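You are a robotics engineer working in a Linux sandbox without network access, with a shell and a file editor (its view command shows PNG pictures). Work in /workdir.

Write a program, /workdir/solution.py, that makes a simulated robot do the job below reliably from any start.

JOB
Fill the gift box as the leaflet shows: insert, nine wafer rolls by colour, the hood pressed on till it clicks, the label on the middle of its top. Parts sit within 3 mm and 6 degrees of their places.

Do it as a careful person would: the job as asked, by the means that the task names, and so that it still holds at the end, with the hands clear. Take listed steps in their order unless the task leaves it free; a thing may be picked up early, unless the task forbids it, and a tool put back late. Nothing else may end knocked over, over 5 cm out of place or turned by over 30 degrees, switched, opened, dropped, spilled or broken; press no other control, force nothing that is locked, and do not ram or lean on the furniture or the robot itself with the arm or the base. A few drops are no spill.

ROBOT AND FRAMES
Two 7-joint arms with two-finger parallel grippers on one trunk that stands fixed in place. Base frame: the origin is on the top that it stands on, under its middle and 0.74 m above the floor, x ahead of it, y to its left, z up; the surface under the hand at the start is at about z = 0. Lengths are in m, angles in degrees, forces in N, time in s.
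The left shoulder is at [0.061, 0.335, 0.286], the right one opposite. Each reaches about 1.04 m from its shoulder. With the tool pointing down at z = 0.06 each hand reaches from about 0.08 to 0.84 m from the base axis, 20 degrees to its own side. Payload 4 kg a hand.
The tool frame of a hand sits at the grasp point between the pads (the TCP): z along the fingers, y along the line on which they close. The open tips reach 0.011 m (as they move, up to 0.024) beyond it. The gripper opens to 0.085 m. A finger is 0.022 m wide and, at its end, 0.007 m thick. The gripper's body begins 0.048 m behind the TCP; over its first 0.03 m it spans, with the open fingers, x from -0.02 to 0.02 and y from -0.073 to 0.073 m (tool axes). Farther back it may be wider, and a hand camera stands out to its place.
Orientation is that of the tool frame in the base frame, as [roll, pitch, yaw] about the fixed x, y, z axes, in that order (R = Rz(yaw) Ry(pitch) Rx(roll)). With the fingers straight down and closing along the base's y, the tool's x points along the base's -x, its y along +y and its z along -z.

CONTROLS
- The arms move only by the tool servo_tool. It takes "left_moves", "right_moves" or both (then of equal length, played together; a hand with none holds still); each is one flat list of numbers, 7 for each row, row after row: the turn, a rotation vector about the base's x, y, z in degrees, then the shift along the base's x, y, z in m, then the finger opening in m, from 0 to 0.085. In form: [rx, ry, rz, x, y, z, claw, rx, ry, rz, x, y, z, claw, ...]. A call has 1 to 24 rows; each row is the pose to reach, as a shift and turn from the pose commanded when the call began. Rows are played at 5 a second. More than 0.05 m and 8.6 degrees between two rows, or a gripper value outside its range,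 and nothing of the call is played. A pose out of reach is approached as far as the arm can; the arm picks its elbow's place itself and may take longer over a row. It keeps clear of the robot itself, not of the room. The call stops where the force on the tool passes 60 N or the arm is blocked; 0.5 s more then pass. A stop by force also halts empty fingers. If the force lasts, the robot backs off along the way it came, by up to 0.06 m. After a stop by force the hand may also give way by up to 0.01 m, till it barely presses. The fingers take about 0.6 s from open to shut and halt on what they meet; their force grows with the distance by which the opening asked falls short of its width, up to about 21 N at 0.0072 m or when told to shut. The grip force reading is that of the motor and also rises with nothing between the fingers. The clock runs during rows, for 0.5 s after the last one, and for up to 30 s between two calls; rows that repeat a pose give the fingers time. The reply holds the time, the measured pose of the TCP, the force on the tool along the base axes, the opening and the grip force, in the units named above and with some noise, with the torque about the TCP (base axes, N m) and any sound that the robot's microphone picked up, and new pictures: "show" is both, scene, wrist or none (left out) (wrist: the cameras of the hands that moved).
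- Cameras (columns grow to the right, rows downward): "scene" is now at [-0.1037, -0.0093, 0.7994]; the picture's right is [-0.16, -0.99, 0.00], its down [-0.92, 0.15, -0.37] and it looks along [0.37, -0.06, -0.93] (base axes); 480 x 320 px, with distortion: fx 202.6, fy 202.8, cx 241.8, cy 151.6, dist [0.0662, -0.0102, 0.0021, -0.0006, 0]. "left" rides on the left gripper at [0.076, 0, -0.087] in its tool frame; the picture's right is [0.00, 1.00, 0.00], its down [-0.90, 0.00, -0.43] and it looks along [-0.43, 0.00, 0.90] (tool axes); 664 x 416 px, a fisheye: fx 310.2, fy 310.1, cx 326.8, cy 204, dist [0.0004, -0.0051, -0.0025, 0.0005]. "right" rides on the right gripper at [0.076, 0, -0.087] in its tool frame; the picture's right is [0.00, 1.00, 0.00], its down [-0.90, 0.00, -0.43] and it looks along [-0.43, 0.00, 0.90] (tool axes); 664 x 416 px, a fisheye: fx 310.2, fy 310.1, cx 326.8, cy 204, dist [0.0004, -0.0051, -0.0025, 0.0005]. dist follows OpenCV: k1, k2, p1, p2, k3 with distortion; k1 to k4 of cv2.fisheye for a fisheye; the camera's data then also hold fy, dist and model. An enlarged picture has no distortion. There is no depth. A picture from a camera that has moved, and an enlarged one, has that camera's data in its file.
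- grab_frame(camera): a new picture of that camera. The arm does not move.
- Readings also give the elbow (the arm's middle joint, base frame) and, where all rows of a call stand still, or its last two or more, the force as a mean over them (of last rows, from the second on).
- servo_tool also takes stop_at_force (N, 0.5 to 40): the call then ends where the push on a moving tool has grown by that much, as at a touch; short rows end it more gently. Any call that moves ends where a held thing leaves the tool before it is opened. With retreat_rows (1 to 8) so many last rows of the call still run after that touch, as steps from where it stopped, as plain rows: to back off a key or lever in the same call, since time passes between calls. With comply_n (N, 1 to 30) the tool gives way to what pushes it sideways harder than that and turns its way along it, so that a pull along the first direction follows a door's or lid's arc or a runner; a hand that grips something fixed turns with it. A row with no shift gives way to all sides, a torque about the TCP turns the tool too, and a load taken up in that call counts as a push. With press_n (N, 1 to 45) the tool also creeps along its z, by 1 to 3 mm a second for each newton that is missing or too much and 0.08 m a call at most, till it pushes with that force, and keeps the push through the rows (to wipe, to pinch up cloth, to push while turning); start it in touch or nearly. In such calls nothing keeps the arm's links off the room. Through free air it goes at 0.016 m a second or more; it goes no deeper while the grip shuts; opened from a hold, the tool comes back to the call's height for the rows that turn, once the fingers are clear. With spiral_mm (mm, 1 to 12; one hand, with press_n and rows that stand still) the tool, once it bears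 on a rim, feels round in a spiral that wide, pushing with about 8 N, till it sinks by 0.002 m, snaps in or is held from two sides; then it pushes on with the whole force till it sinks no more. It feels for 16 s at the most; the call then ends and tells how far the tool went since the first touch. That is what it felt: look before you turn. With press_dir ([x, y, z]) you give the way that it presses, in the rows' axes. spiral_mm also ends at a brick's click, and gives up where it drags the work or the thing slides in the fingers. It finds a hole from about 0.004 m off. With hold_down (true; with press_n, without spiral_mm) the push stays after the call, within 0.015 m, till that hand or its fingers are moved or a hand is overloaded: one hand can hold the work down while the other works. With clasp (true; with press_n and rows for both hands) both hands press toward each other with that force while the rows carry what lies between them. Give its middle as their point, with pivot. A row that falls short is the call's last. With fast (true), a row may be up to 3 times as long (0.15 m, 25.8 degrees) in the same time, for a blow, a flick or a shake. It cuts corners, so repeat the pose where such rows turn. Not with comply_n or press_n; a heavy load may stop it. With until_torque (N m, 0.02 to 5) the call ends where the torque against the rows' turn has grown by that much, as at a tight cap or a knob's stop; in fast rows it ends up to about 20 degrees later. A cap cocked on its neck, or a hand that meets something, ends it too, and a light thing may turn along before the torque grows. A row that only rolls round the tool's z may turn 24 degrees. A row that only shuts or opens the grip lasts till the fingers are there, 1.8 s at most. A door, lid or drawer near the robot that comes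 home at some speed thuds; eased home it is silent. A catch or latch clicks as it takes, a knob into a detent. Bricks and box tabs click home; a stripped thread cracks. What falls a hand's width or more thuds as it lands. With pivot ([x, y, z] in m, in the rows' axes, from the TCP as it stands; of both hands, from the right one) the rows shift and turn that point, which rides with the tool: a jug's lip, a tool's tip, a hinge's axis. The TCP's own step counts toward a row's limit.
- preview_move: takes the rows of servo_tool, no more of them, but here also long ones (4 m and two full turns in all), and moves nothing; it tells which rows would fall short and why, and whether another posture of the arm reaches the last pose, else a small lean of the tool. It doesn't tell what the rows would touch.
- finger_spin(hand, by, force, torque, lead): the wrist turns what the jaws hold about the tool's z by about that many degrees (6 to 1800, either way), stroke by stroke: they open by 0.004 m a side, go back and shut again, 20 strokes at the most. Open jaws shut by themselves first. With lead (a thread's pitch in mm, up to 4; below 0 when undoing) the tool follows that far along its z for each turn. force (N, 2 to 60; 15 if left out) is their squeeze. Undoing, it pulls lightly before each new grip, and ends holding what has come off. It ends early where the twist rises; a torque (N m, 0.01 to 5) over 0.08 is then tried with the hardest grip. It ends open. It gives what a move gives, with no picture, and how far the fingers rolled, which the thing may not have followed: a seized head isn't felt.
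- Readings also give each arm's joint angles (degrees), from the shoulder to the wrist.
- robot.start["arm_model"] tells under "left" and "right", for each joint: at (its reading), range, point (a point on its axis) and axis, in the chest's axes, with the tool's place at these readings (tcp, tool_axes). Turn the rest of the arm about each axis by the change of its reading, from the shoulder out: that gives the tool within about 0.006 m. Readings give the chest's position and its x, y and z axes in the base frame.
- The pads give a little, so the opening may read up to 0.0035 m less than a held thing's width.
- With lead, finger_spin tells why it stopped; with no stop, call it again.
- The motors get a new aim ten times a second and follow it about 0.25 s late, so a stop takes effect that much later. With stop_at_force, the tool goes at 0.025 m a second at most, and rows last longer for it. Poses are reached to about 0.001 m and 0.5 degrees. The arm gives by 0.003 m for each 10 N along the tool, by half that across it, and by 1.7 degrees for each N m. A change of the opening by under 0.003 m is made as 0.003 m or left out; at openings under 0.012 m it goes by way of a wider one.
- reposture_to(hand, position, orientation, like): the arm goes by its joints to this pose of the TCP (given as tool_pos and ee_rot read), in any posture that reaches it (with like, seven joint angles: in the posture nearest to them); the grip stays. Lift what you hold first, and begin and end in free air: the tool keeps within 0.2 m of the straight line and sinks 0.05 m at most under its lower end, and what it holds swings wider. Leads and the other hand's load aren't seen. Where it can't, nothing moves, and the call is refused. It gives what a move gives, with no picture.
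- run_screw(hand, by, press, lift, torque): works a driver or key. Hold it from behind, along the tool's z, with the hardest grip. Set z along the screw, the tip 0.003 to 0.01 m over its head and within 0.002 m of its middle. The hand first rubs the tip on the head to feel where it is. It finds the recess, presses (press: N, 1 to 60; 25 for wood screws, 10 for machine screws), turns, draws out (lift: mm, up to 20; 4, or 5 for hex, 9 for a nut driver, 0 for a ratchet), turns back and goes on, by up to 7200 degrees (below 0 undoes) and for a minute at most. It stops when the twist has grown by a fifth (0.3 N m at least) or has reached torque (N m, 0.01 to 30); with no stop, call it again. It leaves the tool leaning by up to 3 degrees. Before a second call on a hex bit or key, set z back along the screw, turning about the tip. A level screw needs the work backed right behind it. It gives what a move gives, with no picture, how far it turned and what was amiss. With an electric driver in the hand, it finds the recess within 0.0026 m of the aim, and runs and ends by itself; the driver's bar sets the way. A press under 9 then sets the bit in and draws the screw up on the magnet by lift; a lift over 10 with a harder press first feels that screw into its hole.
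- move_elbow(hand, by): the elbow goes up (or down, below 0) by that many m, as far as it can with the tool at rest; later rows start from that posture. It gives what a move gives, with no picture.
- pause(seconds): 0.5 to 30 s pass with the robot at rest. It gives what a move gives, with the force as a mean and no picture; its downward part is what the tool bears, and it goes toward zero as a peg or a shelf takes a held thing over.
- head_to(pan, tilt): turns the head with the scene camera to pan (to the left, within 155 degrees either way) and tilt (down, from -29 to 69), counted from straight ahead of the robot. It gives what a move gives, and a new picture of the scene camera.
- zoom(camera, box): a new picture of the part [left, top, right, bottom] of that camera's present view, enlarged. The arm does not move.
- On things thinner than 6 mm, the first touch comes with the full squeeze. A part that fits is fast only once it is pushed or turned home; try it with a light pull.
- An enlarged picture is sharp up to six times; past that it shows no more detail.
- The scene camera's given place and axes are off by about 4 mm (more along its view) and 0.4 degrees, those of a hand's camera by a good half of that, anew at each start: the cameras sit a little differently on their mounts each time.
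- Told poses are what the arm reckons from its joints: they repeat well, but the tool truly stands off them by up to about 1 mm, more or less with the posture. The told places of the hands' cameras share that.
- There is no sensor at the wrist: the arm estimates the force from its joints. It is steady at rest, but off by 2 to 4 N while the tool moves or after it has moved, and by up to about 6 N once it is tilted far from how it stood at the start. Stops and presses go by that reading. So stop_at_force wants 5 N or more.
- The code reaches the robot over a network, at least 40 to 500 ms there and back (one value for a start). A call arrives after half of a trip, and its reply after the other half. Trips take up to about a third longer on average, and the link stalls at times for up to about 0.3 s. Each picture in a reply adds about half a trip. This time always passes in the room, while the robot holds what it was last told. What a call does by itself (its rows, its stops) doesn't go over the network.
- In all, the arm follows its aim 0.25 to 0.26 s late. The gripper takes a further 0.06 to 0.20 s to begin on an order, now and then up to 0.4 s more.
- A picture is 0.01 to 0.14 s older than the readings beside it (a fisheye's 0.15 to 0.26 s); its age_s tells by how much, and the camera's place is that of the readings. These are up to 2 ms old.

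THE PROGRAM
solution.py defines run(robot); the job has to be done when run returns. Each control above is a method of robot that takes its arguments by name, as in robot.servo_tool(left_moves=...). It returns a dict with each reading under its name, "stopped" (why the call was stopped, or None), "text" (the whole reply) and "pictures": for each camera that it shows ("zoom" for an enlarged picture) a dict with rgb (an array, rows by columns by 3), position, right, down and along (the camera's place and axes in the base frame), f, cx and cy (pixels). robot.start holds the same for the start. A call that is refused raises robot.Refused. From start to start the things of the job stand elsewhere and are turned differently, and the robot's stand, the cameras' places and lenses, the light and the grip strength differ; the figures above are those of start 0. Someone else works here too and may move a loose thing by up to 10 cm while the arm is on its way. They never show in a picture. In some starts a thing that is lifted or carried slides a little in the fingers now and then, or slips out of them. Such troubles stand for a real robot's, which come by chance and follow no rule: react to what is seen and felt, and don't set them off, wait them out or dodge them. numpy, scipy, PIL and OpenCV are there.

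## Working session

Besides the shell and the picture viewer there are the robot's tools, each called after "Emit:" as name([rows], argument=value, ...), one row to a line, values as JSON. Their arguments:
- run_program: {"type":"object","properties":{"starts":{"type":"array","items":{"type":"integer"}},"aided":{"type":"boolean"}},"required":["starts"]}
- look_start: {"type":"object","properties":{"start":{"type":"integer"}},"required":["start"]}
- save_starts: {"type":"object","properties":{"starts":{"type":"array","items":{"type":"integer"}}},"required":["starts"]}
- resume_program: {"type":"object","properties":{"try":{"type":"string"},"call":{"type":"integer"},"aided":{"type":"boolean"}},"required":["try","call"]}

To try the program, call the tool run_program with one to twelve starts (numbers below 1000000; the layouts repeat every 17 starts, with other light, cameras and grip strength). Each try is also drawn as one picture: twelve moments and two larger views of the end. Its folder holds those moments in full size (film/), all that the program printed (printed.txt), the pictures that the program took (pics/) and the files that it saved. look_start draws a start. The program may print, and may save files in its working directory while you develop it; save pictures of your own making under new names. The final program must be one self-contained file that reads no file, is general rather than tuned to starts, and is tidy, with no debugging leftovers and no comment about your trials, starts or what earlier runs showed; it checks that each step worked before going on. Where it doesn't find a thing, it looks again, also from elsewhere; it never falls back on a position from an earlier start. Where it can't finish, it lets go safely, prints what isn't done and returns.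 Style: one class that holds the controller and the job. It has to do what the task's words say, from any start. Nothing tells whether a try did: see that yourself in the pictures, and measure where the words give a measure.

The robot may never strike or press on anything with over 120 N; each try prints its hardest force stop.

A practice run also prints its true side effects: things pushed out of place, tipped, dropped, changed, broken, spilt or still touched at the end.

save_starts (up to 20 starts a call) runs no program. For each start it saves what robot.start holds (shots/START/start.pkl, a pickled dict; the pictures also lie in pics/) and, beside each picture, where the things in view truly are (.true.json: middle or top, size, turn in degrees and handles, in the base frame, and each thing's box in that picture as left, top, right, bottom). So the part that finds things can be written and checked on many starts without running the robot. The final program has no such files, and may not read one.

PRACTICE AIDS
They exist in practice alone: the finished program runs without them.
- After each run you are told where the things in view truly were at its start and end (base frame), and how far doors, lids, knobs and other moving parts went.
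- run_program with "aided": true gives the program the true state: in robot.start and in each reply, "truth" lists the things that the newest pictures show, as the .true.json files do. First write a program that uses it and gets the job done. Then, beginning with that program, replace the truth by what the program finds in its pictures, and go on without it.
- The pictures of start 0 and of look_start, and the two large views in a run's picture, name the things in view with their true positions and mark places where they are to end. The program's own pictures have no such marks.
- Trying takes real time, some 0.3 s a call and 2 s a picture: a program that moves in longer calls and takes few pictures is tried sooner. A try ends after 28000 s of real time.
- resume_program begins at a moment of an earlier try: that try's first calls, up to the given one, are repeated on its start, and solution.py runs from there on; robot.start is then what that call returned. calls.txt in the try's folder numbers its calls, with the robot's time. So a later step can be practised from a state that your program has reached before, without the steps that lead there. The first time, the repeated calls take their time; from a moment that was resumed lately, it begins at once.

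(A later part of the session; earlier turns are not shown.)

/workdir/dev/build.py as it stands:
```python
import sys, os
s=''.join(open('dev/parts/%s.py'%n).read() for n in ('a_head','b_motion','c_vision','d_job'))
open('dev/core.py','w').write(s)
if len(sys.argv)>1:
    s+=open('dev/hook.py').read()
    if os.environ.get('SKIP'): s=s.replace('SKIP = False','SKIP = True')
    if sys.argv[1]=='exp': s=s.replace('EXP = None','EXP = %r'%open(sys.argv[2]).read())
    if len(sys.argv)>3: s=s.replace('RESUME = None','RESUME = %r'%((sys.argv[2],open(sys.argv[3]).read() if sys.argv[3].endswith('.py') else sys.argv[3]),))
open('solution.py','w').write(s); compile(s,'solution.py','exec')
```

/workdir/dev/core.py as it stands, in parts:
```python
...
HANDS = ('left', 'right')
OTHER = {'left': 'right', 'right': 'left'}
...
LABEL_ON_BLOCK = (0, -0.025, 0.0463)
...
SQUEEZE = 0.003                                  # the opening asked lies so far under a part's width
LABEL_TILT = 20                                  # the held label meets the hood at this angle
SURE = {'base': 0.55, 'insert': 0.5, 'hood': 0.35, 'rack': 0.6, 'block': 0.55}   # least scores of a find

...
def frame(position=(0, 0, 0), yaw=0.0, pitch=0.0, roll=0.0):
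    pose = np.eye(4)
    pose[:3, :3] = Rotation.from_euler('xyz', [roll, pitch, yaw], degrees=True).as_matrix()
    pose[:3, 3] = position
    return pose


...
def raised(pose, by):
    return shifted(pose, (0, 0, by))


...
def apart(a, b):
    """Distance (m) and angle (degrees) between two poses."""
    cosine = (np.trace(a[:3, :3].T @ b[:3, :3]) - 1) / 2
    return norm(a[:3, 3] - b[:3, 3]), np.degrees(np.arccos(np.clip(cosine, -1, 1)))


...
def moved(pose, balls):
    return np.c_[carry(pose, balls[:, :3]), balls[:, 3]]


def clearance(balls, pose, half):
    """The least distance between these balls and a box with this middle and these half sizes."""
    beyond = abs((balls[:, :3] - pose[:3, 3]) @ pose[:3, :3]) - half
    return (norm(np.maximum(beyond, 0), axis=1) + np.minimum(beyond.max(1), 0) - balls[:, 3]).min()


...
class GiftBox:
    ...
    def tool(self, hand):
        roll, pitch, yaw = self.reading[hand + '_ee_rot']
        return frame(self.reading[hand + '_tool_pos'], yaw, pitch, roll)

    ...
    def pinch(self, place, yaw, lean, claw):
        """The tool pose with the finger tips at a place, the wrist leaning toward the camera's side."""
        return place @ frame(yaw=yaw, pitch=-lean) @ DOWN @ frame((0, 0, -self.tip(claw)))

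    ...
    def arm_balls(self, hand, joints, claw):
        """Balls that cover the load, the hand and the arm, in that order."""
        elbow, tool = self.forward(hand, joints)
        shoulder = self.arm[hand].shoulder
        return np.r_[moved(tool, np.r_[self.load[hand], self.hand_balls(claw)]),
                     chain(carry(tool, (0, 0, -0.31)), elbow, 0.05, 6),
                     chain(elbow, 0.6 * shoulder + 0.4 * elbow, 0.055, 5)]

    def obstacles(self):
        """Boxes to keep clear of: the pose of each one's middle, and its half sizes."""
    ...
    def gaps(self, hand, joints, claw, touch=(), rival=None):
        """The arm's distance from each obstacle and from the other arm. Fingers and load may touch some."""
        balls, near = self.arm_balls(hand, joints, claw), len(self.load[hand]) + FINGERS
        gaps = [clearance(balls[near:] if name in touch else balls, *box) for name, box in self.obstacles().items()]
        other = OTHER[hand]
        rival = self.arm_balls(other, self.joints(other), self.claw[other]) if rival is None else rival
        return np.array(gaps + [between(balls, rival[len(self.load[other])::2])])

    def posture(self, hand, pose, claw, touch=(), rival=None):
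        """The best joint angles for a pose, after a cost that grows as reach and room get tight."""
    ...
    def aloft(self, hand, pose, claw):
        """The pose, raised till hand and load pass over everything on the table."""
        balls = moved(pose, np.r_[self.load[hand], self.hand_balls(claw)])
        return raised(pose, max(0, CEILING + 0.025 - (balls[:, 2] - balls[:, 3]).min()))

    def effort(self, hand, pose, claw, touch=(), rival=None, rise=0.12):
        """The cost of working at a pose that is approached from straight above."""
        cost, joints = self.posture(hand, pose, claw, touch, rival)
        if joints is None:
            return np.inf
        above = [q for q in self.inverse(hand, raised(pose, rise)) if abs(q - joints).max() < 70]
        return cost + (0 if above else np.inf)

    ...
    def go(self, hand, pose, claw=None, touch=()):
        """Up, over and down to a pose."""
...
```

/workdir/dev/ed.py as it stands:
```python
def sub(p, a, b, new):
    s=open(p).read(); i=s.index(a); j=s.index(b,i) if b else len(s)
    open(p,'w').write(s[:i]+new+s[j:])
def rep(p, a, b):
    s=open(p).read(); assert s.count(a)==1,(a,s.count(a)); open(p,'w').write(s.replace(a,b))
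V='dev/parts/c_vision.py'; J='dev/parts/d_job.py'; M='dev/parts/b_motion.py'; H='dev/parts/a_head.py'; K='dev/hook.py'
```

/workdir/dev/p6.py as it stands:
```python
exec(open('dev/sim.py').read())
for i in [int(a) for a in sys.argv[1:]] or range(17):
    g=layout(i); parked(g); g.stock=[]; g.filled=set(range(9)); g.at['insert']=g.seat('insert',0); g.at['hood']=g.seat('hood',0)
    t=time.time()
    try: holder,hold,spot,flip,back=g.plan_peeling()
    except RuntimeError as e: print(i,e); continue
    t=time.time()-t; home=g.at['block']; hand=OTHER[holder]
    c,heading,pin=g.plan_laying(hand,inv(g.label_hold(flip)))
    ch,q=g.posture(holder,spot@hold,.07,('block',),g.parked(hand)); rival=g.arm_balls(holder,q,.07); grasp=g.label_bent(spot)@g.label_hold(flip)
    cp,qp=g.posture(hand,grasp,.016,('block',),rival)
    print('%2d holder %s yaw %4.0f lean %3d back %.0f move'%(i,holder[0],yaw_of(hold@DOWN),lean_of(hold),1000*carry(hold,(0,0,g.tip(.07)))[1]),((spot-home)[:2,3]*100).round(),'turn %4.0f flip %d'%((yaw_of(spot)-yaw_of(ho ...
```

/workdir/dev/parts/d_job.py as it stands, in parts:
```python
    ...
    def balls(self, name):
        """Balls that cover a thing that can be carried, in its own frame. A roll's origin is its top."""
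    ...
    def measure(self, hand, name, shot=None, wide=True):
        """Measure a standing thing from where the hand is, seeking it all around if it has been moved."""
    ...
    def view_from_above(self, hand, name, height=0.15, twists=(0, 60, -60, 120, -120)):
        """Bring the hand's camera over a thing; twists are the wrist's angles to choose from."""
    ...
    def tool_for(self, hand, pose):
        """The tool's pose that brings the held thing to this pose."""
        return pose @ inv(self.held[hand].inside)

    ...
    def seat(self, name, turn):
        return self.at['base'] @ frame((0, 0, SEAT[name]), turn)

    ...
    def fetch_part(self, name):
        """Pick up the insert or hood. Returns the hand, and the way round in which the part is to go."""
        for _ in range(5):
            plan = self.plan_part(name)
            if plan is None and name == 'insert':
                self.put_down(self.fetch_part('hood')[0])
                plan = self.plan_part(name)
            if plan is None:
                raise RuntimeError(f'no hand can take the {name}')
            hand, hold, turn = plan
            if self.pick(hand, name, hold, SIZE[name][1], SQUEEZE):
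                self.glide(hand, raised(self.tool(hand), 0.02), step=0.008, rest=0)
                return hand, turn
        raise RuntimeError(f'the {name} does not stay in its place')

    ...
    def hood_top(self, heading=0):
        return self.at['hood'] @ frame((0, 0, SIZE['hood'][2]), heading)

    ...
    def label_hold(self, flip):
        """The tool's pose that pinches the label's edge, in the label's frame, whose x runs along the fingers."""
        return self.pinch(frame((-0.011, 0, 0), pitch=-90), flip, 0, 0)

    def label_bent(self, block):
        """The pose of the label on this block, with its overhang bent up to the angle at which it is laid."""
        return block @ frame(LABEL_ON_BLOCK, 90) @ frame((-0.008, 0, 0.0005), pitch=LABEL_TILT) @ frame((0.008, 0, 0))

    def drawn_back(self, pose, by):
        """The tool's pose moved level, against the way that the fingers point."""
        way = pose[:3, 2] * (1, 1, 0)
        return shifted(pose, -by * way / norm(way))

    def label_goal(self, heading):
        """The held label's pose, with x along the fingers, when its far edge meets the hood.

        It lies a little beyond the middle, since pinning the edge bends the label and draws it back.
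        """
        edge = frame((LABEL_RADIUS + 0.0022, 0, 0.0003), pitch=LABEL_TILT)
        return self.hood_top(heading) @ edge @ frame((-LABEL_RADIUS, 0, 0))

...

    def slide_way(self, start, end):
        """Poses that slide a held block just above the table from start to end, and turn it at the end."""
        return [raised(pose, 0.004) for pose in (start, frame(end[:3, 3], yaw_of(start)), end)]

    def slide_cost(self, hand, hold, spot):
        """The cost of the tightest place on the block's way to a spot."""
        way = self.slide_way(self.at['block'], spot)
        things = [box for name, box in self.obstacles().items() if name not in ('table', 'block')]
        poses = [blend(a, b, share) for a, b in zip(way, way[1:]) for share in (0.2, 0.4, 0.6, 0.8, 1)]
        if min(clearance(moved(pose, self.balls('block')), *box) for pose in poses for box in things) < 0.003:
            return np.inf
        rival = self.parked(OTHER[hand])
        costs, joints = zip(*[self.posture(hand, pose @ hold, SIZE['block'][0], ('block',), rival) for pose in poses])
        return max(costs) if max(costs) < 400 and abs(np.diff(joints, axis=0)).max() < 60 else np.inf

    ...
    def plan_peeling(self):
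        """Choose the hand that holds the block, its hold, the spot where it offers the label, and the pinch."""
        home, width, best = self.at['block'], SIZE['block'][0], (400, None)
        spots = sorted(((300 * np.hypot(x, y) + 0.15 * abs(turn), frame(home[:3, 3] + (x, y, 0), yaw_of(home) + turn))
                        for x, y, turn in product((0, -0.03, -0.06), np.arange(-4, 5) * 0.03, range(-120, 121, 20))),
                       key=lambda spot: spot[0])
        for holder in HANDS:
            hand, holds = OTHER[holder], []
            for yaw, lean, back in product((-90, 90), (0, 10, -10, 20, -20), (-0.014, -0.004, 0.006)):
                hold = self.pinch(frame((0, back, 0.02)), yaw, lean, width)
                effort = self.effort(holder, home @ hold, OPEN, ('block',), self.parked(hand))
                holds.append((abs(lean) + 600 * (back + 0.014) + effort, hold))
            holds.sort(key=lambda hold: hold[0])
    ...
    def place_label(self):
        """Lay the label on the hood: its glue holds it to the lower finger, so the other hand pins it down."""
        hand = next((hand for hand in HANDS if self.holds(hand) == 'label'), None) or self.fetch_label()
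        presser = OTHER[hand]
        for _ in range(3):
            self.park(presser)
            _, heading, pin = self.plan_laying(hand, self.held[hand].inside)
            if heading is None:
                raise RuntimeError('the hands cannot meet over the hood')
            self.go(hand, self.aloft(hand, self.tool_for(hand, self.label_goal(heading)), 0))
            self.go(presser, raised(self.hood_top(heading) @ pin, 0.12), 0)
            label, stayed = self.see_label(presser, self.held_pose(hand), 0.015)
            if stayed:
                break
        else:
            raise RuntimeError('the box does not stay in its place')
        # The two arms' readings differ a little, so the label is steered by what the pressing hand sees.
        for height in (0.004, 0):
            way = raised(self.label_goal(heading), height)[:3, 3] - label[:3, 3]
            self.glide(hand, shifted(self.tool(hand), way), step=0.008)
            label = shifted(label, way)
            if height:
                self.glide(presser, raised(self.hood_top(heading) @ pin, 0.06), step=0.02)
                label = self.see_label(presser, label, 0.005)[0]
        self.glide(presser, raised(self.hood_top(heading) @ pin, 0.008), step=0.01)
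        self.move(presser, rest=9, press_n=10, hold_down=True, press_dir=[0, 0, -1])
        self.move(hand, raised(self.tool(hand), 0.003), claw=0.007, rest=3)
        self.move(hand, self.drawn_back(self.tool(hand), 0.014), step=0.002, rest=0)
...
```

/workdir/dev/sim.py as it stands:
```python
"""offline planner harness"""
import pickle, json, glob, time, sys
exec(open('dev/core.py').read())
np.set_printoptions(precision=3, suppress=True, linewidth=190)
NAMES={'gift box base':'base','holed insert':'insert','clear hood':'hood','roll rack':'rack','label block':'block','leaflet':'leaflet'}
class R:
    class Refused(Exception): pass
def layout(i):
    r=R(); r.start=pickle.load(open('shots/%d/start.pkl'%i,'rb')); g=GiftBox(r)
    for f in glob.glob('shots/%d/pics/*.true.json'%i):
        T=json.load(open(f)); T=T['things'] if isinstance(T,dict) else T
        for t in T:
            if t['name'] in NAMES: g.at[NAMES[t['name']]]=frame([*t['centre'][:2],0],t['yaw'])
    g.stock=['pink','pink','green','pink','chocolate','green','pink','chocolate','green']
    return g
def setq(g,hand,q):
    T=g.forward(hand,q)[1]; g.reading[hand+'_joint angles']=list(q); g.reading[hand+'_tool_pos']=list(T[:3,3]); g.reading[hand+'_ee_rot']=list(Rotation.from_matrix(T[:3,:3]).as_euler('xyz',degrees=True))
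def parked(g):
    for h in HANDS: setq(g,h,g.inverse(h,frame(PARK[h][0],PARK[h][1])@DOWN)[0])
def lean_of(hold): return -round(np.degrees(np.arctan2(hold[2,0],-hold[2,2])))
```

```bash
cd /workdir; cat > dev/p8.py <<'E'
exec(open('dev/sim.py').read())
for i in [3,7,6]:
    g=layout(i); parked(g); g.stock=[]; g.filled=set(range(9)); g.at['insert']=g.seat('insert',0); g.at['hood']=g.seat('hood',0)
    names=list(g.obstacles())+['arm']
    for hand in HANDS:
        for flip in (90,-90):
            out=[]
            for heading in (side + turn for side in (90, 270) for turn in range(-60, 61, 15)):
                pose=g.label_goal(heading)@g.label_hold(flip); w=[]
                for by in (0,.04):
                    c,q=g.posture(hand,g.drawn_back(pose,by),.006,('hood','filling'),g.parked(OTHER[hand]))
                    if q is None: w=None; break
                    gp=g.gaps(hand,q,.006,('hood','filling'),g.parked(OTHER[hand])); w.append((gp.min(),str(names[gp.argmin()]),c))
                if w: m=min(w); out.append('%d:%s %.1f'%(heading,m[1][:8],m[0]*1000))
            print(i,hand,flip,' | '.join(out))
E
python dev/p8.py
```

```text
3 left 90 60:mast -54.2 | 75:mast -76.9 | 90:mast -66.6 | 105:mast -74.1 | 120:mast -78.2 | 285:leaflet -73.9 | 300:leaflet -27.0 | 315:hood 1.5 | 330:hood -8.1
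3 left -90 60:mast -45.7 | 75:mast -76.9 | 90:mast -66.6 | 105:mast -74.1 | 120:mast -78.2 | 285:leaflet -74.0 | 300:leaflet -27.1 | 315:hood 1.6 | 330:hood -8.0
3 right 90 30:mast -42.4 | 45:mast -65.8 | 60:mast -85.3 | 75:mast -76.8 | 90:mast -19.2 | 210:hood -8.0 | 225:hood 1.6 | 240:leaflet -46.4 | 255:leaflet -88.0 | 270:leaflet -71.7 | 285:leaflet -74.1
3 right -90 30:mast -42.4 | 45:mast -65.8 | 60:mast -85.3 | 75:mast -76.8 | 90:mast -40.6 | 210:hood -8.1 | 225:hood 1.6 | 240:leaflet -46.4 | 255:leaflet -88.0 | 270:leaflet -71.7 | 285:leaflet -74.0
7 left 90 90:mast -38.7 | 105:mast -59.5 | 120:mast -65.6 | 135:mast -78.3 | 150:mast -73.9 | 300:leaflet -82.0 | 315:leaflet -61.4 | 330:hood -8.0
7 left -90 90:mast -20.6 | 105:mast -59.5 | 120:mast -65.6 | 135:mast -78.3 | 150:mast -73.9 | 300:leaflet -82.1 | 315:leaflet -61.4 | 330:hood -8.0
7 right 90 60:mast -65.7 | 75:mast -70.7 | 90:mast -81.7 | 105:mast -62.2 | 120:mast -52.5 | 225:hood 1.6 | 240:leaflet 6.4 | 255:leaflet -54.7 | 270:leaflet -82.4 | 285:leaflet -82.6
7 right -90 60:mast -65.7 | 75:mast -70.7 | 90:mast -81.7 | 105:mast -62.2 | 120:mast -52.4 | 225:hood 1.6 | 240:leaflet 6.3 | 255:leaflet -54.8 | 270:leaflet -82.3 | 285:leaflet -82.7
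6 left 90 60:mast -71.6 | 75:mast -74.0 | 90:mast -77.5 | 105:mast -74.0 | 120:mast -75.1 | 270:leaflet -72.3 | 285:leaflet -50.3 | 300:hood 11.7 | 315:hood 1.7 | 330:hood -7.9
6 left -90 60:mast -71.5 | 75:mast -74.0 | 90:mast -77.5 | 105:mast -74.0 | 120:mast -75.1 | 270:leaflet -72.4 | 285:leaflet -50.4 | 300:hood 11.6 | 315:hood 1.8 | 330:hood -8.0
6 right 90 30:mast -71.9 | 45:mast -78.1 | 60:mast -78.5 | 75:mast -40.6 | 210:hood -8.0 | 225:leaflet -57.8 | 240:leaflet -83.4 | 255:leaflet -77.0
6 right -90 30:mast -71.9 | 45:mast -78.1 | 60:mast -78.5 | 75:mast -58.3 | 210:hood -8.0 | 225:leaflet -57.8 | 240:leaflet -83.3 | 255:leaflet -77.0
```

```bash
cd /workdir; python - <<'E'
exec(open('dev/ed.py').read())
sub(J,"    def label_goal(self","    def slide_way",'''    def label_goal(self, heading, tilt):
        """The held label's pose, with x along the fingers, from which it is laid.

        Its far edge rests a little beyond its place, since pinning that edge bends the label and draws it back.
        """
        return self.hood_top(heading) @ frame((-0.0039, 0, 0.0112), pitch=tilt) @ frame((LABEL_FOLD, 0, 0))

    def plan_laying(self, hand, inside):
        """Choose the heading and tilt at which the hand lays the label, and the other hand's pose that pins it."""
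        presser, touch, options, best = OTHER[hand], ('hood', 'filling'), [], (400, None)
        for heading, tilt in product(range(0, 360, 15), (LABEL_TILT, LABEL_TILT + 10)):
            pose = self.label_goal(heading, tilt) @ inv(inside)
            cost = max(self.effort(hand, self.drawn_back(pose, by), 0.006, touch, self.parked(presser), 0.05)
                       for by in (0, 0.04))
            askew = abs(heading % 180 - 90)
            options.append((cost + 2 * (tilt - LABEL_TILT) + 0.2 * askew + 12 * (askew > 0), heading, tilt, pose))
        for cost, heading, tilt, pose in sorted(options, key=lambda option: option[0]):
            if cost < best[0]:
                rival = self.arm_balls(hand, self.posture(hand, pose, 0.006, touch, self.parked(presser))[1], 0.006)
                for lean, yaw in product((0, 8, -8, 16, -16), range(0, 360, 30)):
                    total = cost + abs(lean) + 0.04 * abs(yaw - 180)
                    if total < best[0]:
                        pin = self.pinch(frame((0.02, 0, 0)), yaw, lean, 0)
                        total += self.effort(presser, self.hood_top(heading) @ pin, 0, touch, rival)
                        best = min(best, (total, (heading, tilt, pin)), key=lambda choice: choice[0])
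        return best

''')
rep(J,"frame((-0.008, 0, 0.0005), pitch=LABEL_TILT) @ frame((0.008, 0, 0))","fold @ frame((LABEL_FOLD, 0, 0))")
rep(J,"        return block @ frame(LABEL_ON_BLOCK, 90) @ fold","        fold = frame((-LABEL_FOLD, 0, 0.0005), pitch=LABEL_TILT)\n        return block @ frame(LABEL_ON_BLOCK, 90) @ fold")
rep(H,"LABEL_TILT = 20                                  # the held label meets the hood at this angle\n","LABEL_TILT = 20                                  # the fingers hold the label at this angle to the level\nLABEL_FOLD = 0.008                               # it bends so far from its middle\n")
rep(J,'''            _, heading, pin = self.plan_laying(hand, self.held[hand].inside)
            if heading is None:
                raise RuntimeError('the hands cannot meet over the hood')
            self.go(hand, self.aloft(hand, self.tool_for(hand, self.label_goal(heading)), 0))
''','''            plan = self.plan_laying(hand, self.held[hand].inside)[1]
            if plan is None:
                raise RuntimeError('the hands cannot meet over the hood')
            heading, tilt, pin = plan
            self.go(hand, self.aloft(hand, self.tool_for(hand, self.label_goal(heading, tilt)), 0))
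''')
rep(J,'''        for height in (0.004, 0):
            way = raised(self.label_goal(heading), height)[:3, 3] - label[:3, 3]
''','''        for height in (0.004 + 0.0005 * (tilt - LABEL_TILT), 0):
            way = raised(self.label_goal(heading, tilt), height)[:3, 3] - label[:3, 3]
''')
rep(J,'''        if min(clearance(moved(pose, self.balls('block')), *box) for pose in poses for box in things) < 0.003:
            return np.inf
''','''        room = [min(clearance(moved(pose, self.balls('block')), *box) for box in things) for pose in way[:1] + poses]
        if min(room) < min(0.003, room[0] - 0.0002):
            return np.inf
''')
rep(J,"np.arange(-4, 5) * 0.03","np.arange(-5, 6) * 0.03")
rep(J,'''        for _ in range(5):
            holder, hold, spot, flip, back = self.plan_peeling()
''','''        holder = min(HANDS, key=lambda hand: apart(self.tool(hand), self.at['block'])[0])
        self.view_from_above(holder, 'block')
        self.measure(holder, 'block')
        for _ in range(5):
            holder, hold, spot, flip, back = self.plan_peeling()
''')
s=open('dev/p6.py').read().replace("c,heading,pin=g.plan_laying","c,(heading,tilt,pin)=g.plan_laying").replace("'lay %.0f head %d'%(c,heading)","'lay %.0f head %d tilt %d'%(c,heading,tilt)"); open('dev/p6.py','w').write(s)
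E
python dev/build.py; (python dev/p6.py 0 1 2 3 4 5 6 7 8 > /tmp/a.txt &  python dev/p6.py 9 10 11 12 13 14 15 16 > /tmp/b.txt; wait); cat /tmp/a.txt /tmp/b.txt | sed -E 's/\[ *-?[0-9]+\. +-?[0-9]+\. +-?[0-9]+\. .*\] lay/lay/' | cut -c1-170
```

```text
 0 holder r yaw   90 lean   0 back -4 move [0. 0.] turn  -60 flip 90 home 16 slide 25 pinch 26 lay 74 head 105 tilt 30 back 0.12 11s
 1 holder l yaw  -90 lean   0 back -4 move [0. 0.] turn  100 flip -90 home 16 slide 23 pinch 28 lay 35 head 90 tilt 20 back 0.095 8s
 2 holder r yaw  -90 lean   0 back -4 move [0. 0.] turn -100 flip 90 home 16 slide 23 pinch 25 lay 35 head 270 tilt 20 back 0.095 9s
 3 holder r yaw  -90 lean   0 back 6 move [0. 6.] turn -120 flip 90 home 17 slide 24 pinch 18 lay 109 head 315 tilt 30 back 0.095 8s
 4 holder r yaw  -90 lean   0 back -4 move [0. 0.] turn -100 flip 90 home 16 slide 23 pinch 24 lay 36 head 90 tilt 20 back 0.095 12s
 5 holder r yaw   90 lean   0 back -4 move [0. 3.] turn  -60 flip 90 home 17 slide 26 pinch 24 lay 75 head 60 tilt 20 back 0.12 13s
 6 holder r yaw   90 lean   0 back -4 move [0. 0.] turn  -80 flip 90 home 16 slide 29 pinch 24 lay 83 head 300 tilt 20 back 0.12 11s
 7 holder l yaw  -90 lean   0 back -4 move [-3. -3.] turn  100 flip -90 home 32 slide 47 pinch 28 lay 75 head 240 tilt 20 back 0.095 9s
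 8 holder l yaw   90 lean -10 back -14 move [0. 0.] turn   80 flip -90 home 20 slide 34 pinch 23 lay 38 head 90 tilt 20 back 0.12 7s
 9 holder r yaw   90 lean   0 back -4 move [0. 0.] turn  -60 flip 90 home 16 slide 24 pinch 25 lay 36 head 270 tilt 20 back 0.12 19s
10 holder r yaw   90 lean -10 back -14 move [0. 9.] turn  -80 flip 90 home 29 slide 39 pinch 21 lay 58 head 75 tilt 20 back 0.12 16s
11 holder r yaw   90 lean   0 back -4 move [0. 0.] turn  -60 flip 90 home 16 slide 24 pinch 26 lay 58 head 105 tilt 20 back 0.12 10s
12 holder l yaw  -90 lean   0 back -4 move [0. 0.] turn  100 flip 90 home 16 slide 23 pinch 34 lay 61 head 105 tilt 20 back 0.095 10s
13 holder r yaw   90 lean   0 back -4 move [0. 0.] turn -100 flip 90 home 16 slide 28 pinch 33 lay 34 head 90 tilt 20 back 0.12 13s
14 holder r yaw   90 lean   0 back 6 move [0. 9.] turn  -80 flip 90 home 39 slide 37 pinch 18 lay 35 head 270 tilt 20 back 0.12 20s
15 holder r yaw   90 lean   0 back -4 move [0. 0.] turn  -80 flip -90 home 16 slide 38 pinch 24 lay 39 head 90 tilt 20 back 0.12 16s
16 holder r yaw   90 lean   0 back -4 move [0. 0.] turn  -40 flip 90 home 16 slide 23 pinch 25 lay 56 head 75 tilt 20 back 0.12 16s
```

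```bash
cd /workdir; python dev/build.py dev
```

```text
(no output)
```

Emit:
run_program(starts=[3,10,2,13], aided=true)

```text
start 3: the program ran to its end; ended at 720 s after 401 calls; force stops 0; side effects: none; picture: runs/033_start3/film.png
truly, at the start (base frame, m): gift box base middle [0.212, -0.076, 0.01], turned -91.0 degrees; holed insert middle [0.136, 0.199, 0.015], turned -96.0 degrees; pink wafer roll middle [0.165, -0.218, 0.048], turned -90.0 degrees; pink wafer roll middle [0.165, -0.27, 0.048], turned -90.0 degrees; pink wafer roll middle [0.165, -0.322, 0.048], turned -90.0 degrees; pink wafer roll middle [0.215, -0.218, 0.048], turned -90.0 degrees; chocolate wafer roll middle [0.215, -0.27, 0.048], turned -90.0 degrees; chocolate wafer roll middle [0.215, -0.322, 0.048], turned -90.0 degrees; green wafer roll middle [0.265, -0.218, 0.048], turned -90.0 degrees; green wafer roll middle [0.265, -0.27, 0.048], turned -90.0 degrees; green wafer roll middle [0.265, -0.322, 0.048], turned -90.0 degrees; gift label middle [0.298, 0.011, 0.046], turned -74.0 degrees; clear hood middle [0.263, 0.188, 0.043], turned -85.0 degrees; label block middle [0.323, 0.018, 0.023], turned -74.0 degrees; leaflet middle [0.521, -0.157, 0.133], turned -85.0 degrees; roll rack middle [0.215, -0.27, 0.015], turned -90.0 degrees
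truly, at the end (base frame, m): gift box base middle [0.214, -0.076, 0.01], turned -91.0 degrees; holed insert middle [0.215, -0.076, 0.019], turned 89.0 degrees; pink wafer roll middle [0.225, -0.141, 0.047], turned 180.0 degrees; pink wafer roll middle [0.204, -0.092, 0.047], turned -121.0 degrees; pink wafer roll middle [0.204, -0.06, 0.047], turned -91.0 degrees; pink wafer roll middle [0.227, -0.012, 0.047], turned -135.0 degrees; chocolate wafer roll middle [0.227, -0.108, 0.047], turned -106.0 degrees; chocolate wafer roll middle [0.227, -0.044, 0.047], turned -90.0 degrees; green wafer roll middle [0.227, -0.076, 0.047], turned -61.0 degrees; green wafer roll middle [0.202, -0.124, 0.047], turned -76.0 degrees; green wafer roll middle [0.203, -0.027, 0.047], turned -61.0 degrees; gift label middle [0.215, -0.076, 0.096], turned 134.0 degrees; clear hood middle [0.214, -0.076, 0.053], turned -91.0 degrees; tea towel middle [0.174, 0.52, 0.023], its own corners [[0.236, 0.621, 0.034], [0.122, 0.603, 0.001], [0.167, 0.472, 0.058], [0.27, 0.456, 0.005]], 26% lying open; roll rack middle [0.215, -0.27, 0.015], turned -90.0 degrees; leaflet middle [0.521, -0.157, 0.133], turned -85.0 degrees
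Trouble: the pink roll does not stand where it should.
Trouble: the pink roll does not stand where it should.
The gift box is filled, shut and labelled.

start 10: the program ran to its end; ended at 790 s after 372 calls; force stops 1, the hardest at 60 N; side effects: none; picture: runs/033_start10/film.png
truly, at the start (base frame, m): gift box base middle [0.269, 0.012, 0.01], turned 178.0 degrees; holed insert middle [0.202, 0.268, 0.015], turned 119.0 degrees; pink wafer roll middle [0.215, -0.168, 0.048], turned -90.0 degrees; pink wafer roll middle [0.215, -0.22, 0.048], turned -90.0 degrees; pink wafer roll middle [0.215, -0.272, 0.048], turned -90.0 degrees; pink wafer roll middle [0.265, -0.168, 0.048], turned -90.0 degrees; chocolate wafer roll middle [0.265, -0.22, 0.048], turned -90.0 degrees; chocolate wafer roll middle [0.265, -0.272, 0.048], turned -90.0 degrees; green wafer roll middle [0.315, -0.168, 0.048], turned -90.0 degrees; green wafer roll middle [0.315, -0.22, 0.048], turned -90.0 degrees; green wafer roll middle [0.315, -0.272, 0.048], turned -90.0 degrees; gift label middle [0.387, 0.034, 0.046], turned -96.0 degrees; clear hood middle [0.338, 0.235, 0.043], turned -82.0 degrees; leaflet middle [0.567, -0.002, 0.133], turned -88.0 degrees; label block middle [0.412, 0.032, 0.023], turned -96.0 degrees; roll rack middle [0.265, -0.22, 0.015], turned -90.0 degrees
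truly, at the end (base frame, m): gift box base middle [0.266, 0.013, 0.01], turned 177.0 degrees; holed insert middle [0.265, 0.013, 0.019], turned -3.0 degrees; pink wafer roll middle [0.328, -0.002, 0.047], turned -108.0 degrees; pink wafer roll middle [0.25, 0.026, 0.047], turned -47.0 degrees; pink wafer roll middle [0.282, 0.025, 0.047], turned -32.0 degrees; pink wafer roll middle [0.201, 0.004, 0.047], turned -63.0 degrees; chocolate wafer roll middle [0.296, -0.001, 0.047], turned -62.0 degrees; chocolate wafer roll middle [0.233, 0.003, 0.047], turned -49.0 degrees; green wafer roll middle [0.264, 0.001, 0.047], turned -63.0 degrees; green wafer roll middle [0.218, 0.028, 0.047], turned -48.0 degrees; green wafer roll middle [0.315, 0.022, 0.047], turned -49.0 degrees; gift label middle [0.266, 0.014, 0.096], turned 166.0 degrees; clear hood middle [0.266, 0.013, 0.053], turned 177.0 degrees; tea towel middle [0.224, 0.57, 0.023], its own corners [[0.286, 0.671, 0.034], [0.172, 0.653, 0.001], [0.217, 0.522, 0.058], [0.32, 0.506, 0.005]], 26% lying open; roll rack middle [0.265, -0.22, 0.015], turned -90.0 degrees
The gift box is filled, shut and labelled.

start 2: the program ran to its end; ended at 404 s after 222 calls; force stops 0; side effects: gift pink broken; picture: runs/033_start2/film.png
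truly, at the start (base frame, m): gift box base middle [0.245, 0.01, 0.01], turned -46.0 degrees; holed insert middle [0.216, 0.294, 0.015], turned -84.0 degrees; pink wafer roll middle [0.215, -0.168, 0.048], turned -90.0 degrees; pink wafer roll middle [0.215, -0.22, 0.048], turned -90.0 degrees; pink wafer roll middle [0.215, -0.272, 0.048], turned -90.0 degrees; pink wafer roll middle [0.265, -0.168, 0.048], turned -90.0 degrees; chocolate wafer roll middle [0.265, -0.22, 0.048], turned -90.0 degrees; chocolate wafer roll middle [0.265, -0.272, 0.048], turned -90.0 degrees; green wafer roll middle [0.315, -0.168, 0.048], turned -90.0 degrees; green wafer roll middle [0.315, -0.22, 0.048], turned -90.0 degrees; green wafer roll middle [0.315, -0.272, 0.048], turned -90.0 degrees; gift label middle [0.362, 0.056, 0.046], turned -67.0 degrees; clear hood middle [0.298, 0.275, 0.043], turned -93.0 degrees; label block middle [0.386, 0.066, 0.023], turned -67.0 degrees; leaflet middle [0.59, -0.071, 0.133], turned -90.0 degrees; roll rack middle [0.265, -0.22, 0.015], turned -90.0 degrees
truly, at the end (base frame, m): gift box base middle [0.246, 0.008, 0.01], turned -45.0 degrees; holed insert middle [0.246, 0.008, 0.019], turned 135.0 degrees; pink wafer roll middle [0.299, -0.029, 0.047], turned -90.0 degrees; pink wafer roll middle [0.215, -0.22, 0.048], turned -90.0 degrees; pink wafer roll middle [0.215, -0.272, 0.048], turned -90.0 degrees; pink wafer roll middle [0.21, 0.063, 0.047], turned -61.0 degrees; chocolate wafer roll middle [0.265, -0.22, 0.048], turned -90.0 degrees; chocolate wafer roll middle [0.265, -0.272, 0.048], turned -90.0 degrees; green wafer roll middle [0.315, -0.168, 0.048], turned -90.0 degrees; green wafer roll middle [0.315, -0.22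, 0.048], turned -90.0 degrees; green wafer roll middle [0.315, -0.272, 0.048], turned -90.0 degrees; gift label middle [0.362, 0.056, 0.046], turned -67.0 degrees; clear hood middle [0.375, 0.255, 0.043], turned -101.0 degrees; tea towel middle [0.224, 0.569, 0.023], its own corners [[0.287, 0.671, 0.034], [0.172, 0.653, 0.001], [0.217, 0.522, 0.058], [0.321, 0.506, 0.005]], 26% lying open; roll rack middle [0.265, -0.22, 0.015], turned -90.0 degrees
Trouble: the fingers closed on nothing (pink).
Trouble: the fingers closed on nothing (pink).
Trouble: the fingers closed on nothing (pink).
Trouble: the fingers closed on nothing (pink).
Not done: pink rolls, chocolate rolls, green rolls, hood, pressing the hood, label, pressing the label

start 13: the program ran to its end; ended at 223 s after 105 calls; force stops 0; side effects: none; picture: runs/033_start13/film.png
truly, at the start (base frame, m): gift box base middle [0.197, 0.014, 0.01], turned 137.0 degrees; holed insert middle [0.162, 0.322, 0.015], turned 79.0 degrees; pink wafer roll middle [0.165, -0.118, 0.048], turned -90.0 degrees; pink wafer roll middle [0.165, -0.17, 0.048], turned -90.0 degrees; pink wafer roll middle [0.165, -0.222, 0.048], turned -90.0 degrees; pink wafer roll middle [0.215, -0.118, 0.048], turned -90.0 degrees; chocolate wafer roll middle [0.215, -0.17, 0.048], turned -90.0 degrees; chocolate wafer roll middle [0.215, -0.222, 0.048], turned -90.0 degrees; green wafer roll middle [0.265, -0.118, 0.048], turned -90.0 degrees; green wafer roll middle [0.265, -0.17, 0.048], turned -90.0 degrees; green wafer roll middle [0.265, -0.222, 0.048], turned -90.0 degrees; gift label middle [0.342, 0.103, 0.046], turned -81.0 degrees; clear hood middle [0.281, 0.342, 0.043], turned 102.0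 degrees; leaflet middle [0.528, 0.086, 0.133], turned -88.0 degrees; label block middle [0.368, 0.107, 0.023], turned -81.0 degrees; roll rack middle [0.215, -0.17, 0.015], turned -90.0 degrees
truly, at the end (base frame, m): gift box base middle [0.197, 0.014, 0.01], turned 137.0 degrees; holed insert middle [0.162, 0.322, 0.015], turned 79.0 degrees; pink wafer roll middle [0.165, -0.118, 0.048], turned -90.0 degrees; pink wafer roll middle [0.165, -0.17, 0.048], turned -90.0 degrees; pink wafer roll middle [0.165, -0.222, 0.048], turned -90.0 degrees; pink wafer roll middle [0.215, -0.118, 0.048], turned -90.0 degrees; chocolate wafer roll middle [0.215, -0.17, 0.048], turned -90.0 degrees; chocolate wafer roll middle [0.215, -0.222, 0.048], turned -90.0 degrees; green wafer roll middle [0.265, -0.118, 0.048], turned -90.0 degrees; green wafer roll middle [0.265, -0.17, 0.048], turned -90.0 degrees; green wafer roll middle [0.265, -0.222, 0.048], turned -90.0 degrees; gift label middle [0.342, 0.103, 0.046], turned -81.0 degrees; clear hood middle [0.281, 0.342, 0.043], turned 102.0 degrees; tea towel middle [0.174, 0.619, 0.023], its own corners [[0.237, 0.721, 0.034], [0.122, 0.703, 0.001], [0.167, 0.572, 0.058], [0.271, 0.556, 0.005]], 26% lying open; roll rack middle [0.215, -0.17, 0.015], turned -90.0 degrees
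Trouble: the right arm finds no way: it found no way there; nothing moved.
Trouble: the right arm finds no way: it found no way there; nothing moved.
Trouble: the right arm finds no way: it found no way there; nothing moved.
Trouble: the right arm finds no way: it found no way there; nothing moved.
Not done: insert, pink rolls, chocolate rolls, green rolls, hood, pressing the hood, label, pressing the label
```

```bash
cd /workdir; cat > dev/tr.sh <<'E'
# tr.sh run [before] [max]: log lines before each first trouble
grep -vE "^ +err|^  T +label" $1/log.txt | sed -E 's/,//g; s/ +/ /g; s/the commanded pose is now the measured one//; s/\[.stopped.*//' | awk -v B=${2:-8} -v X=${3:-3} '{b[NR]=$0} /^! /&&b[NR-1]!~/^! /&&n<X{n++; print "-----"; for(i=NR-B;i<=NR;i++)print b[i]}' | cut -c1-${4:-170}
E
bash dev/tr.sh runs/033_start2 12 1; grep -E " g (1[0-9])\.[0-9] " runs/033_start2/log.txt | awk '{print $1,$(NF-1),$NF}' | tr '\n' ';' | cut -c1-900; echo; bash dev/tr.sh runs/033_start13 10 1; bash dev/tr.sh runs/033_start3 8 2
```

```text
-----
 z141 search pink 0.52 [210.9 64.1 89.7|0.0 0.0 0.0]
 z141 fit roll top 0.92 [210.0 63.2 89.7|0.0 0.0 0.0] d [-0.9 -0.9 0.0|0.0 0.0 0.0] 
> place_roll #141 ['pink']
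> plan_roll #141 ['pink']
< plan_roll ['right' 3 225 '[-2.6 0.0 10.6|180.0 8.0 180.0]' 5 -90]
 #142 297s ser r [208.7 61.9 149.3] [179.8 -0.9 44.6] F [1.0 1.2 1.0] g 30.4 0.0 
 #143 299s rep r [214.0 -221.7 150.3] [180.0 7.9 44.9] F [0.2 0.1 0.9] g 30.4 0.1 [39 5 3 137 1 45 7] 
 #144 301s ser r [213.1 -221.4 140.3] [180.0 8.0 45.0] F [1.4 0.9 2.0] g 30.4 0.1 
 z145 search pink 0.50 [215.6 -218.4 90.0|0.0 0.0 0.0]
 z145 fit roll top 0.97 [214.6 -219.6 90.0|0.0 0.0 0.0] d [-1.0 -1.2 0.0|0.0 0.0 0.0] 
 #146 303s ser r [216.3 -217.9 100.3] [180.0 8.0 45.0] F [-0.1 0.8 0.8] g 30.4 0.1 
 #147 306s ser r [216.3 -217.8 100.5] [180.0 8.0 45.0] F [0.0 0.7 0.9] g 12.3 0.0 STOP stopped in row 5 (right hand): the held thing left the tool;  
! place_roll: the fingers closed on nothing (pink)
#109 measured one'];#110 13.1 4.5;#111 13.1 4.3;#112 69, -5];#113 13.1 4.1;#115 13.1 3.9;#117 13.1 4.5;#118 {'stop_at_force': 6};#119 {'stop_at_force': 6};#128 13.7 3.6;#129 13.7 3.6;#130 13.7 3.5;#131 61, -25];#132 13.7 3.2;#134 13.7 3.1;#136 13.7 3.4;#137 {'stop_at_force': 6};#138 {'stop_at_force': 6};#147 measured one'];#170 12.0 0.5;#193 12.0 0.8;#216 12.0 0.2;

-----
 z32 fit base 0.95 [196.4 14.5 0.0|0.0 0.0 137.0] d [-0.7 -0.2 0.0|0.0 0.0 -0.1] trim [0.2 -0.4 -3.6|-0.0 0.1 0.0]
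> place_insert #38 []
> fetch_part #38 ['insert']
> plan_part #38 ['insert']
< plan_part ['right' '[40.0 0.0 39.8|180.0 0.0 -0.0]' 0]
 #39 REFUSED reposture_to it found no way there; nothing moved
 #40 120s rep r [216.9 232.8 151.7] [179.6 -0.2 13.6] F [-0.3 -1.3 1.5] g 85.3 0.0 [74 44 0 68 0 67 -61] 
 #41 REFUSED reposture_to it found no way there; nothing moved
 #42 123s rep r [200.8 313.1 147.0] [179.5 0.0 46.2] F [-1.6 -0.5 0.0] g 85.3 0.0 [77 56 0 44 0 79 -31] 
 #43 REFUSED reposture_to it found no way there; nothing moved
! fetch_part: the right arm finds no way: it found no way there; nothing moved
-----
> place_roll #62 ['pink']
> plan_roll #62 ['pink']
< plan_roll ['right' 0 270 '[-6.4 0.0 10.6|180.0 20.0 180.0]' 0 90]
 #63 148s ser r [216.8 -272.9 189.4] [-179.9 0.0 19.7] F [1.3 -0.3 0.2] g 30.0 0.1 
 #64 151s rep r [161.2 -214.9 150.2] [-179.9 20.1 90.3] F [2.9 -1.4 -1.4] g 30.0 0.0 [63 9 -2 136 10 53 17] 
 #65 152s ser r [161.0 -214.9 140.7] [-179.9 20.0 89.6] F [1.3 -1.1 0.2] g 30.0 0.0 
 z66 search pink 0.35 [165.0 -215.5 90.0|0.0 0.0 0.0]
 z66 fit roll top 0.92 [165.1 -217.6 90.0|0.0 0.0 0.0] d [0.1 -2.1 0.0|0.0 0.0 0.0] 
! place_roll: the pink roll does not stand where it should
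-----
< plan_roll ['right' 0 270 '[-6.4 0.0 10.6|180.0 20.0 180.0]' 0 90]
 #63 148s ser r [216.8 -272.9 189.4] [-179.9 0.0 19.7] F [1.3 -0.3 0.2] g 30.0 0.1 
 #64 151s rep r [161.2 -214.9 150.2] [-179.9 20.1 90.3] F [2.9 -1.4 -1.4] g 30.0 0.0 [63 9 -2 136 10 53 17] 
 #65 152s ser r [161.0 -214.9 140.7] [-179.9 20.0 89.6] F [1.3 -1.1 0.2] g 30.0 0.0 
 z66 search pink 0.35 [165.0 -215.5 90.0|0.0 0.0 0.0]
 z66 fit roll top 0.92 [165.1 -217.6 90.0|0.0 0.0 0.0] d [0.1 -2.1 0.0|0.0 0.0 0.0] 
! place_roll: the pink roll does not stand where it should
 T trouble base [212 -76 10] yaw -91.0 tilt 0 z [0 20] | nsert [212 -76 19] yaw 90.0 tilt 0 z [4 34] | roll [165 -218 48] yaw -90.0 tilt 0 z [5 90] | roll [165 -270 48] y
! place_rolls: the pink roll does not stand where it should
```

```bash
cd /workdir; grep -B7 -A6 "60 N\|passed 60\|force on the tool" runs/033_start10/log.txt | grep -v " err" | sed -E 's/,//g' | cut -c1-230 | head -30; grep -h "^V" runs/033_*/log.txt | cut -c1-330
```

```text
  z52 fit insert 0.86 [273.3 110.8 124.5|-0.1 -0.5 -1.9] d [1.2 0.1 -0.5|0.0 -0.4 -0.1] 
  z52 search base 0.88 [268.8 11.3 0.0|0.0 0.0 178.1]
  z52 fit base 0.95 [268.9 10.8 0.0|0.0 0.0 178.2] d [-0.1 0.5 0.0|0.0 0.0 0.0] 
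  #53 138s ser r [267.5 10.8 165.4] [-179.7 -0.5 177.4] F [-1.4 0.5 -3.0] g 46.5 11.1   
  #54 140s ser r [267.9 11.0 65.5] [-179.8 -0.9 177.9] F [-1.3 -0.5 0.4] g 46.5 11.2   
  #55 144s ser r [267.2 10.8 52.3] [-179.8 -0.7 177.9] F [-1.5 1.1 0.2] g 46.5 11.2 {'stop_at_force': 7} STOP stopped in row 13 (right hand): the force on the tool changed by as much as was asked; the commanded pose now lies on th
> aim_part #55 ['right' 180]
  #56 146s ser r [267.3 10.8 166.0] [-179.9 -0.6 177.9] F [-2.5 2.2 -0.3] g 46.5 11.6   
  #57 147s rep r [264.2 -89.3 166.5] [180.0 -0.5 177.8] F [-2.0 1.1 -1.0] g 46.5 11.4 [48 12 0 121 0 45 128]  
  #58 149s ser r [264.3 -88.9 166.3] [-179.8 -0.6 177.9] F [-2.5 0.6 -1.3] g 46.5 11.3   
--
  z59 fit insert 0.91 [263.6 -88.9 125.6|-0.1 5.3 -1.9] d [-1.8 -0.1 0.1|-0.2 5.2 -0.0] 
  z59 search base 0.90 [267.4 10.8 0.0|0.0 0.0 178.2]
  z59 fit base 0.81 [266.9 11.1 0.0|0.0 0.0 178.0] d [0.5 -0.3 0.0|0.0 0.0 -0.1] 
  #60 152s ser r [263.5 11.1 165.3] [-179.8 4.8 178.1] F [-2.8 -0.4 -0.9] g 46.5 11.2   
  #61 154s ser r [263.8 11.3 65.6] [-179.6 4.8 177.6] F [-0.8 2.8 0.9] g 46.5 11.6   
  #62 158s ser r [263.3 10.7 51.7] [179.9 4.5 177.6] F [-3.5 1.5 0.5] g 46.5 11.4 {'stop_at_force': 7} STOP stopped in row 13 (right hand): the force on the tool changed by as much as was asked; the commanded pose now lies on the 
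> aim_part #62 ['right' 180]
  #63 160s ser r [263.8 11.1 166.2] [179.9 4.5 177.6] F [-1.2 0.2 -1.4] g 46.5 11.3   
  #64 161s rep r [267.6 111.4 165.0] [-180.0 4.5 177.6] F [-2.8 1.4 -1.7] g 46.5 11.4 [67 31 0 92 5 55 107]  
  #65 163s ser r [267.1 110.8 165.1] [180.0 4.9 177.9] F [-2.1 1.5 -1.1] g 46.5 11.4   
--
  #277 568s ser r [264.6 11.0 140.7] [-179.7 0.0 -2.5] F [-1.5 1.9 -1.5] g 0.0 30.3   
  #278 569s rep r [264.3 10.8 190.6] [179.9 -0.1 -2.0] F [-1.8 1.2 -1.7] g 0.0 29.4 [57 19 -2 105 1 54 -61]  
  #279 570s ser r [264.5 11.0 190.3] [179.9 -0.1 -2.5] F [-0.9 1.3 -1.1] g 0.0 29.6   
  z280 fit insert 0.89 [264.9 11.1 4.2|0.0 0.0 -2.8] d [0.5 0.6 0.2|0.0 0.0 -0.5] 
  #281 573s ser r [265.7 11.5 137.9] [-179.7 0.0 -2.6] F [-0.5 -0.4 0.8] g 0.0 29.6   
  #282 576s ser r [265.5 11.8 121.2] [179.8 0.0 -3.1] F [-3.2 1.0 1.0] g 0.0 32.0 {'stop_at_force': 5} STOP stopped in row 11 (right hand): the force on the tool changed by as much as was asked; the commanded pose now lies on the 
  #283 578s ser r [265.9 11.0 123.7] [179.9 -0.1 -2.6] F [-2.2 1.5 1.2] g 0.0 30.4   
  HEARD servo_tool ['heard'] ['heard: snap']
V nsert [ 1.   0.1 19. ] y0 t0 |  hood [ 0.  0. 53.] y0 t0 | label [ 0.1 -1.  96. ] y-11 t0 | rolls p-63/12/47/t0 g-48/-12/47/t0 c-31/12/47/t0 p-15/-13/47/t0 g1/12/47/t0 p17/-12/47/t0 c32/12/47/t0 g49/-12/47/t0 p64/12/47/t0 time 789.4
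V nsert [ 235.7 -201.4   15. ] y-58 t0 |  hood [ 162.3 -297.2   43. ] y-35 t0 | label [ -45.3 -164.    46. ] y-38 t0 | rolls g-211/126/48/t0 g-175/88/48/t0 c-174/160/48/t0 g-140/50/48/t0 c-139/122/48/t0 p-138/194/48/t0 p-103/84/48/t0 p-102/156/48/t0 p-67/118/48/t0 time 222.2
V nsert [ 0.  0. 19.] y0 t0 |  hood [-83.4 265.9  43. ] y-56 t0 | label [ 48.1 116.   46. ] y-22 t0 | rolls p-64/13/47/t0 p64/11/47/t0 p139/-183/48/t0 g173/-76/48/t0 c175/-148/48/t0 p176/-220/48/t0 g210/-112/48/t0 c211/-185/48/t0 g247/-149/48/t0 time 403.7
V nsert [-0.  1. 19.] y0 t0 |  hood [ 0. -0. 53.] y0 t0 | label [-0.  1. 96.] y45 t0 | rolls p-64/12/47/t0 g-49/-12/47/t0 c-32/12/47/t0 p-16/-10/47/t0 g0/13/47/t0 p16/-10/47/t0 c32/14/47/t0 g48/-11/47/t0 p65/12/47/t0 time 720.0
```

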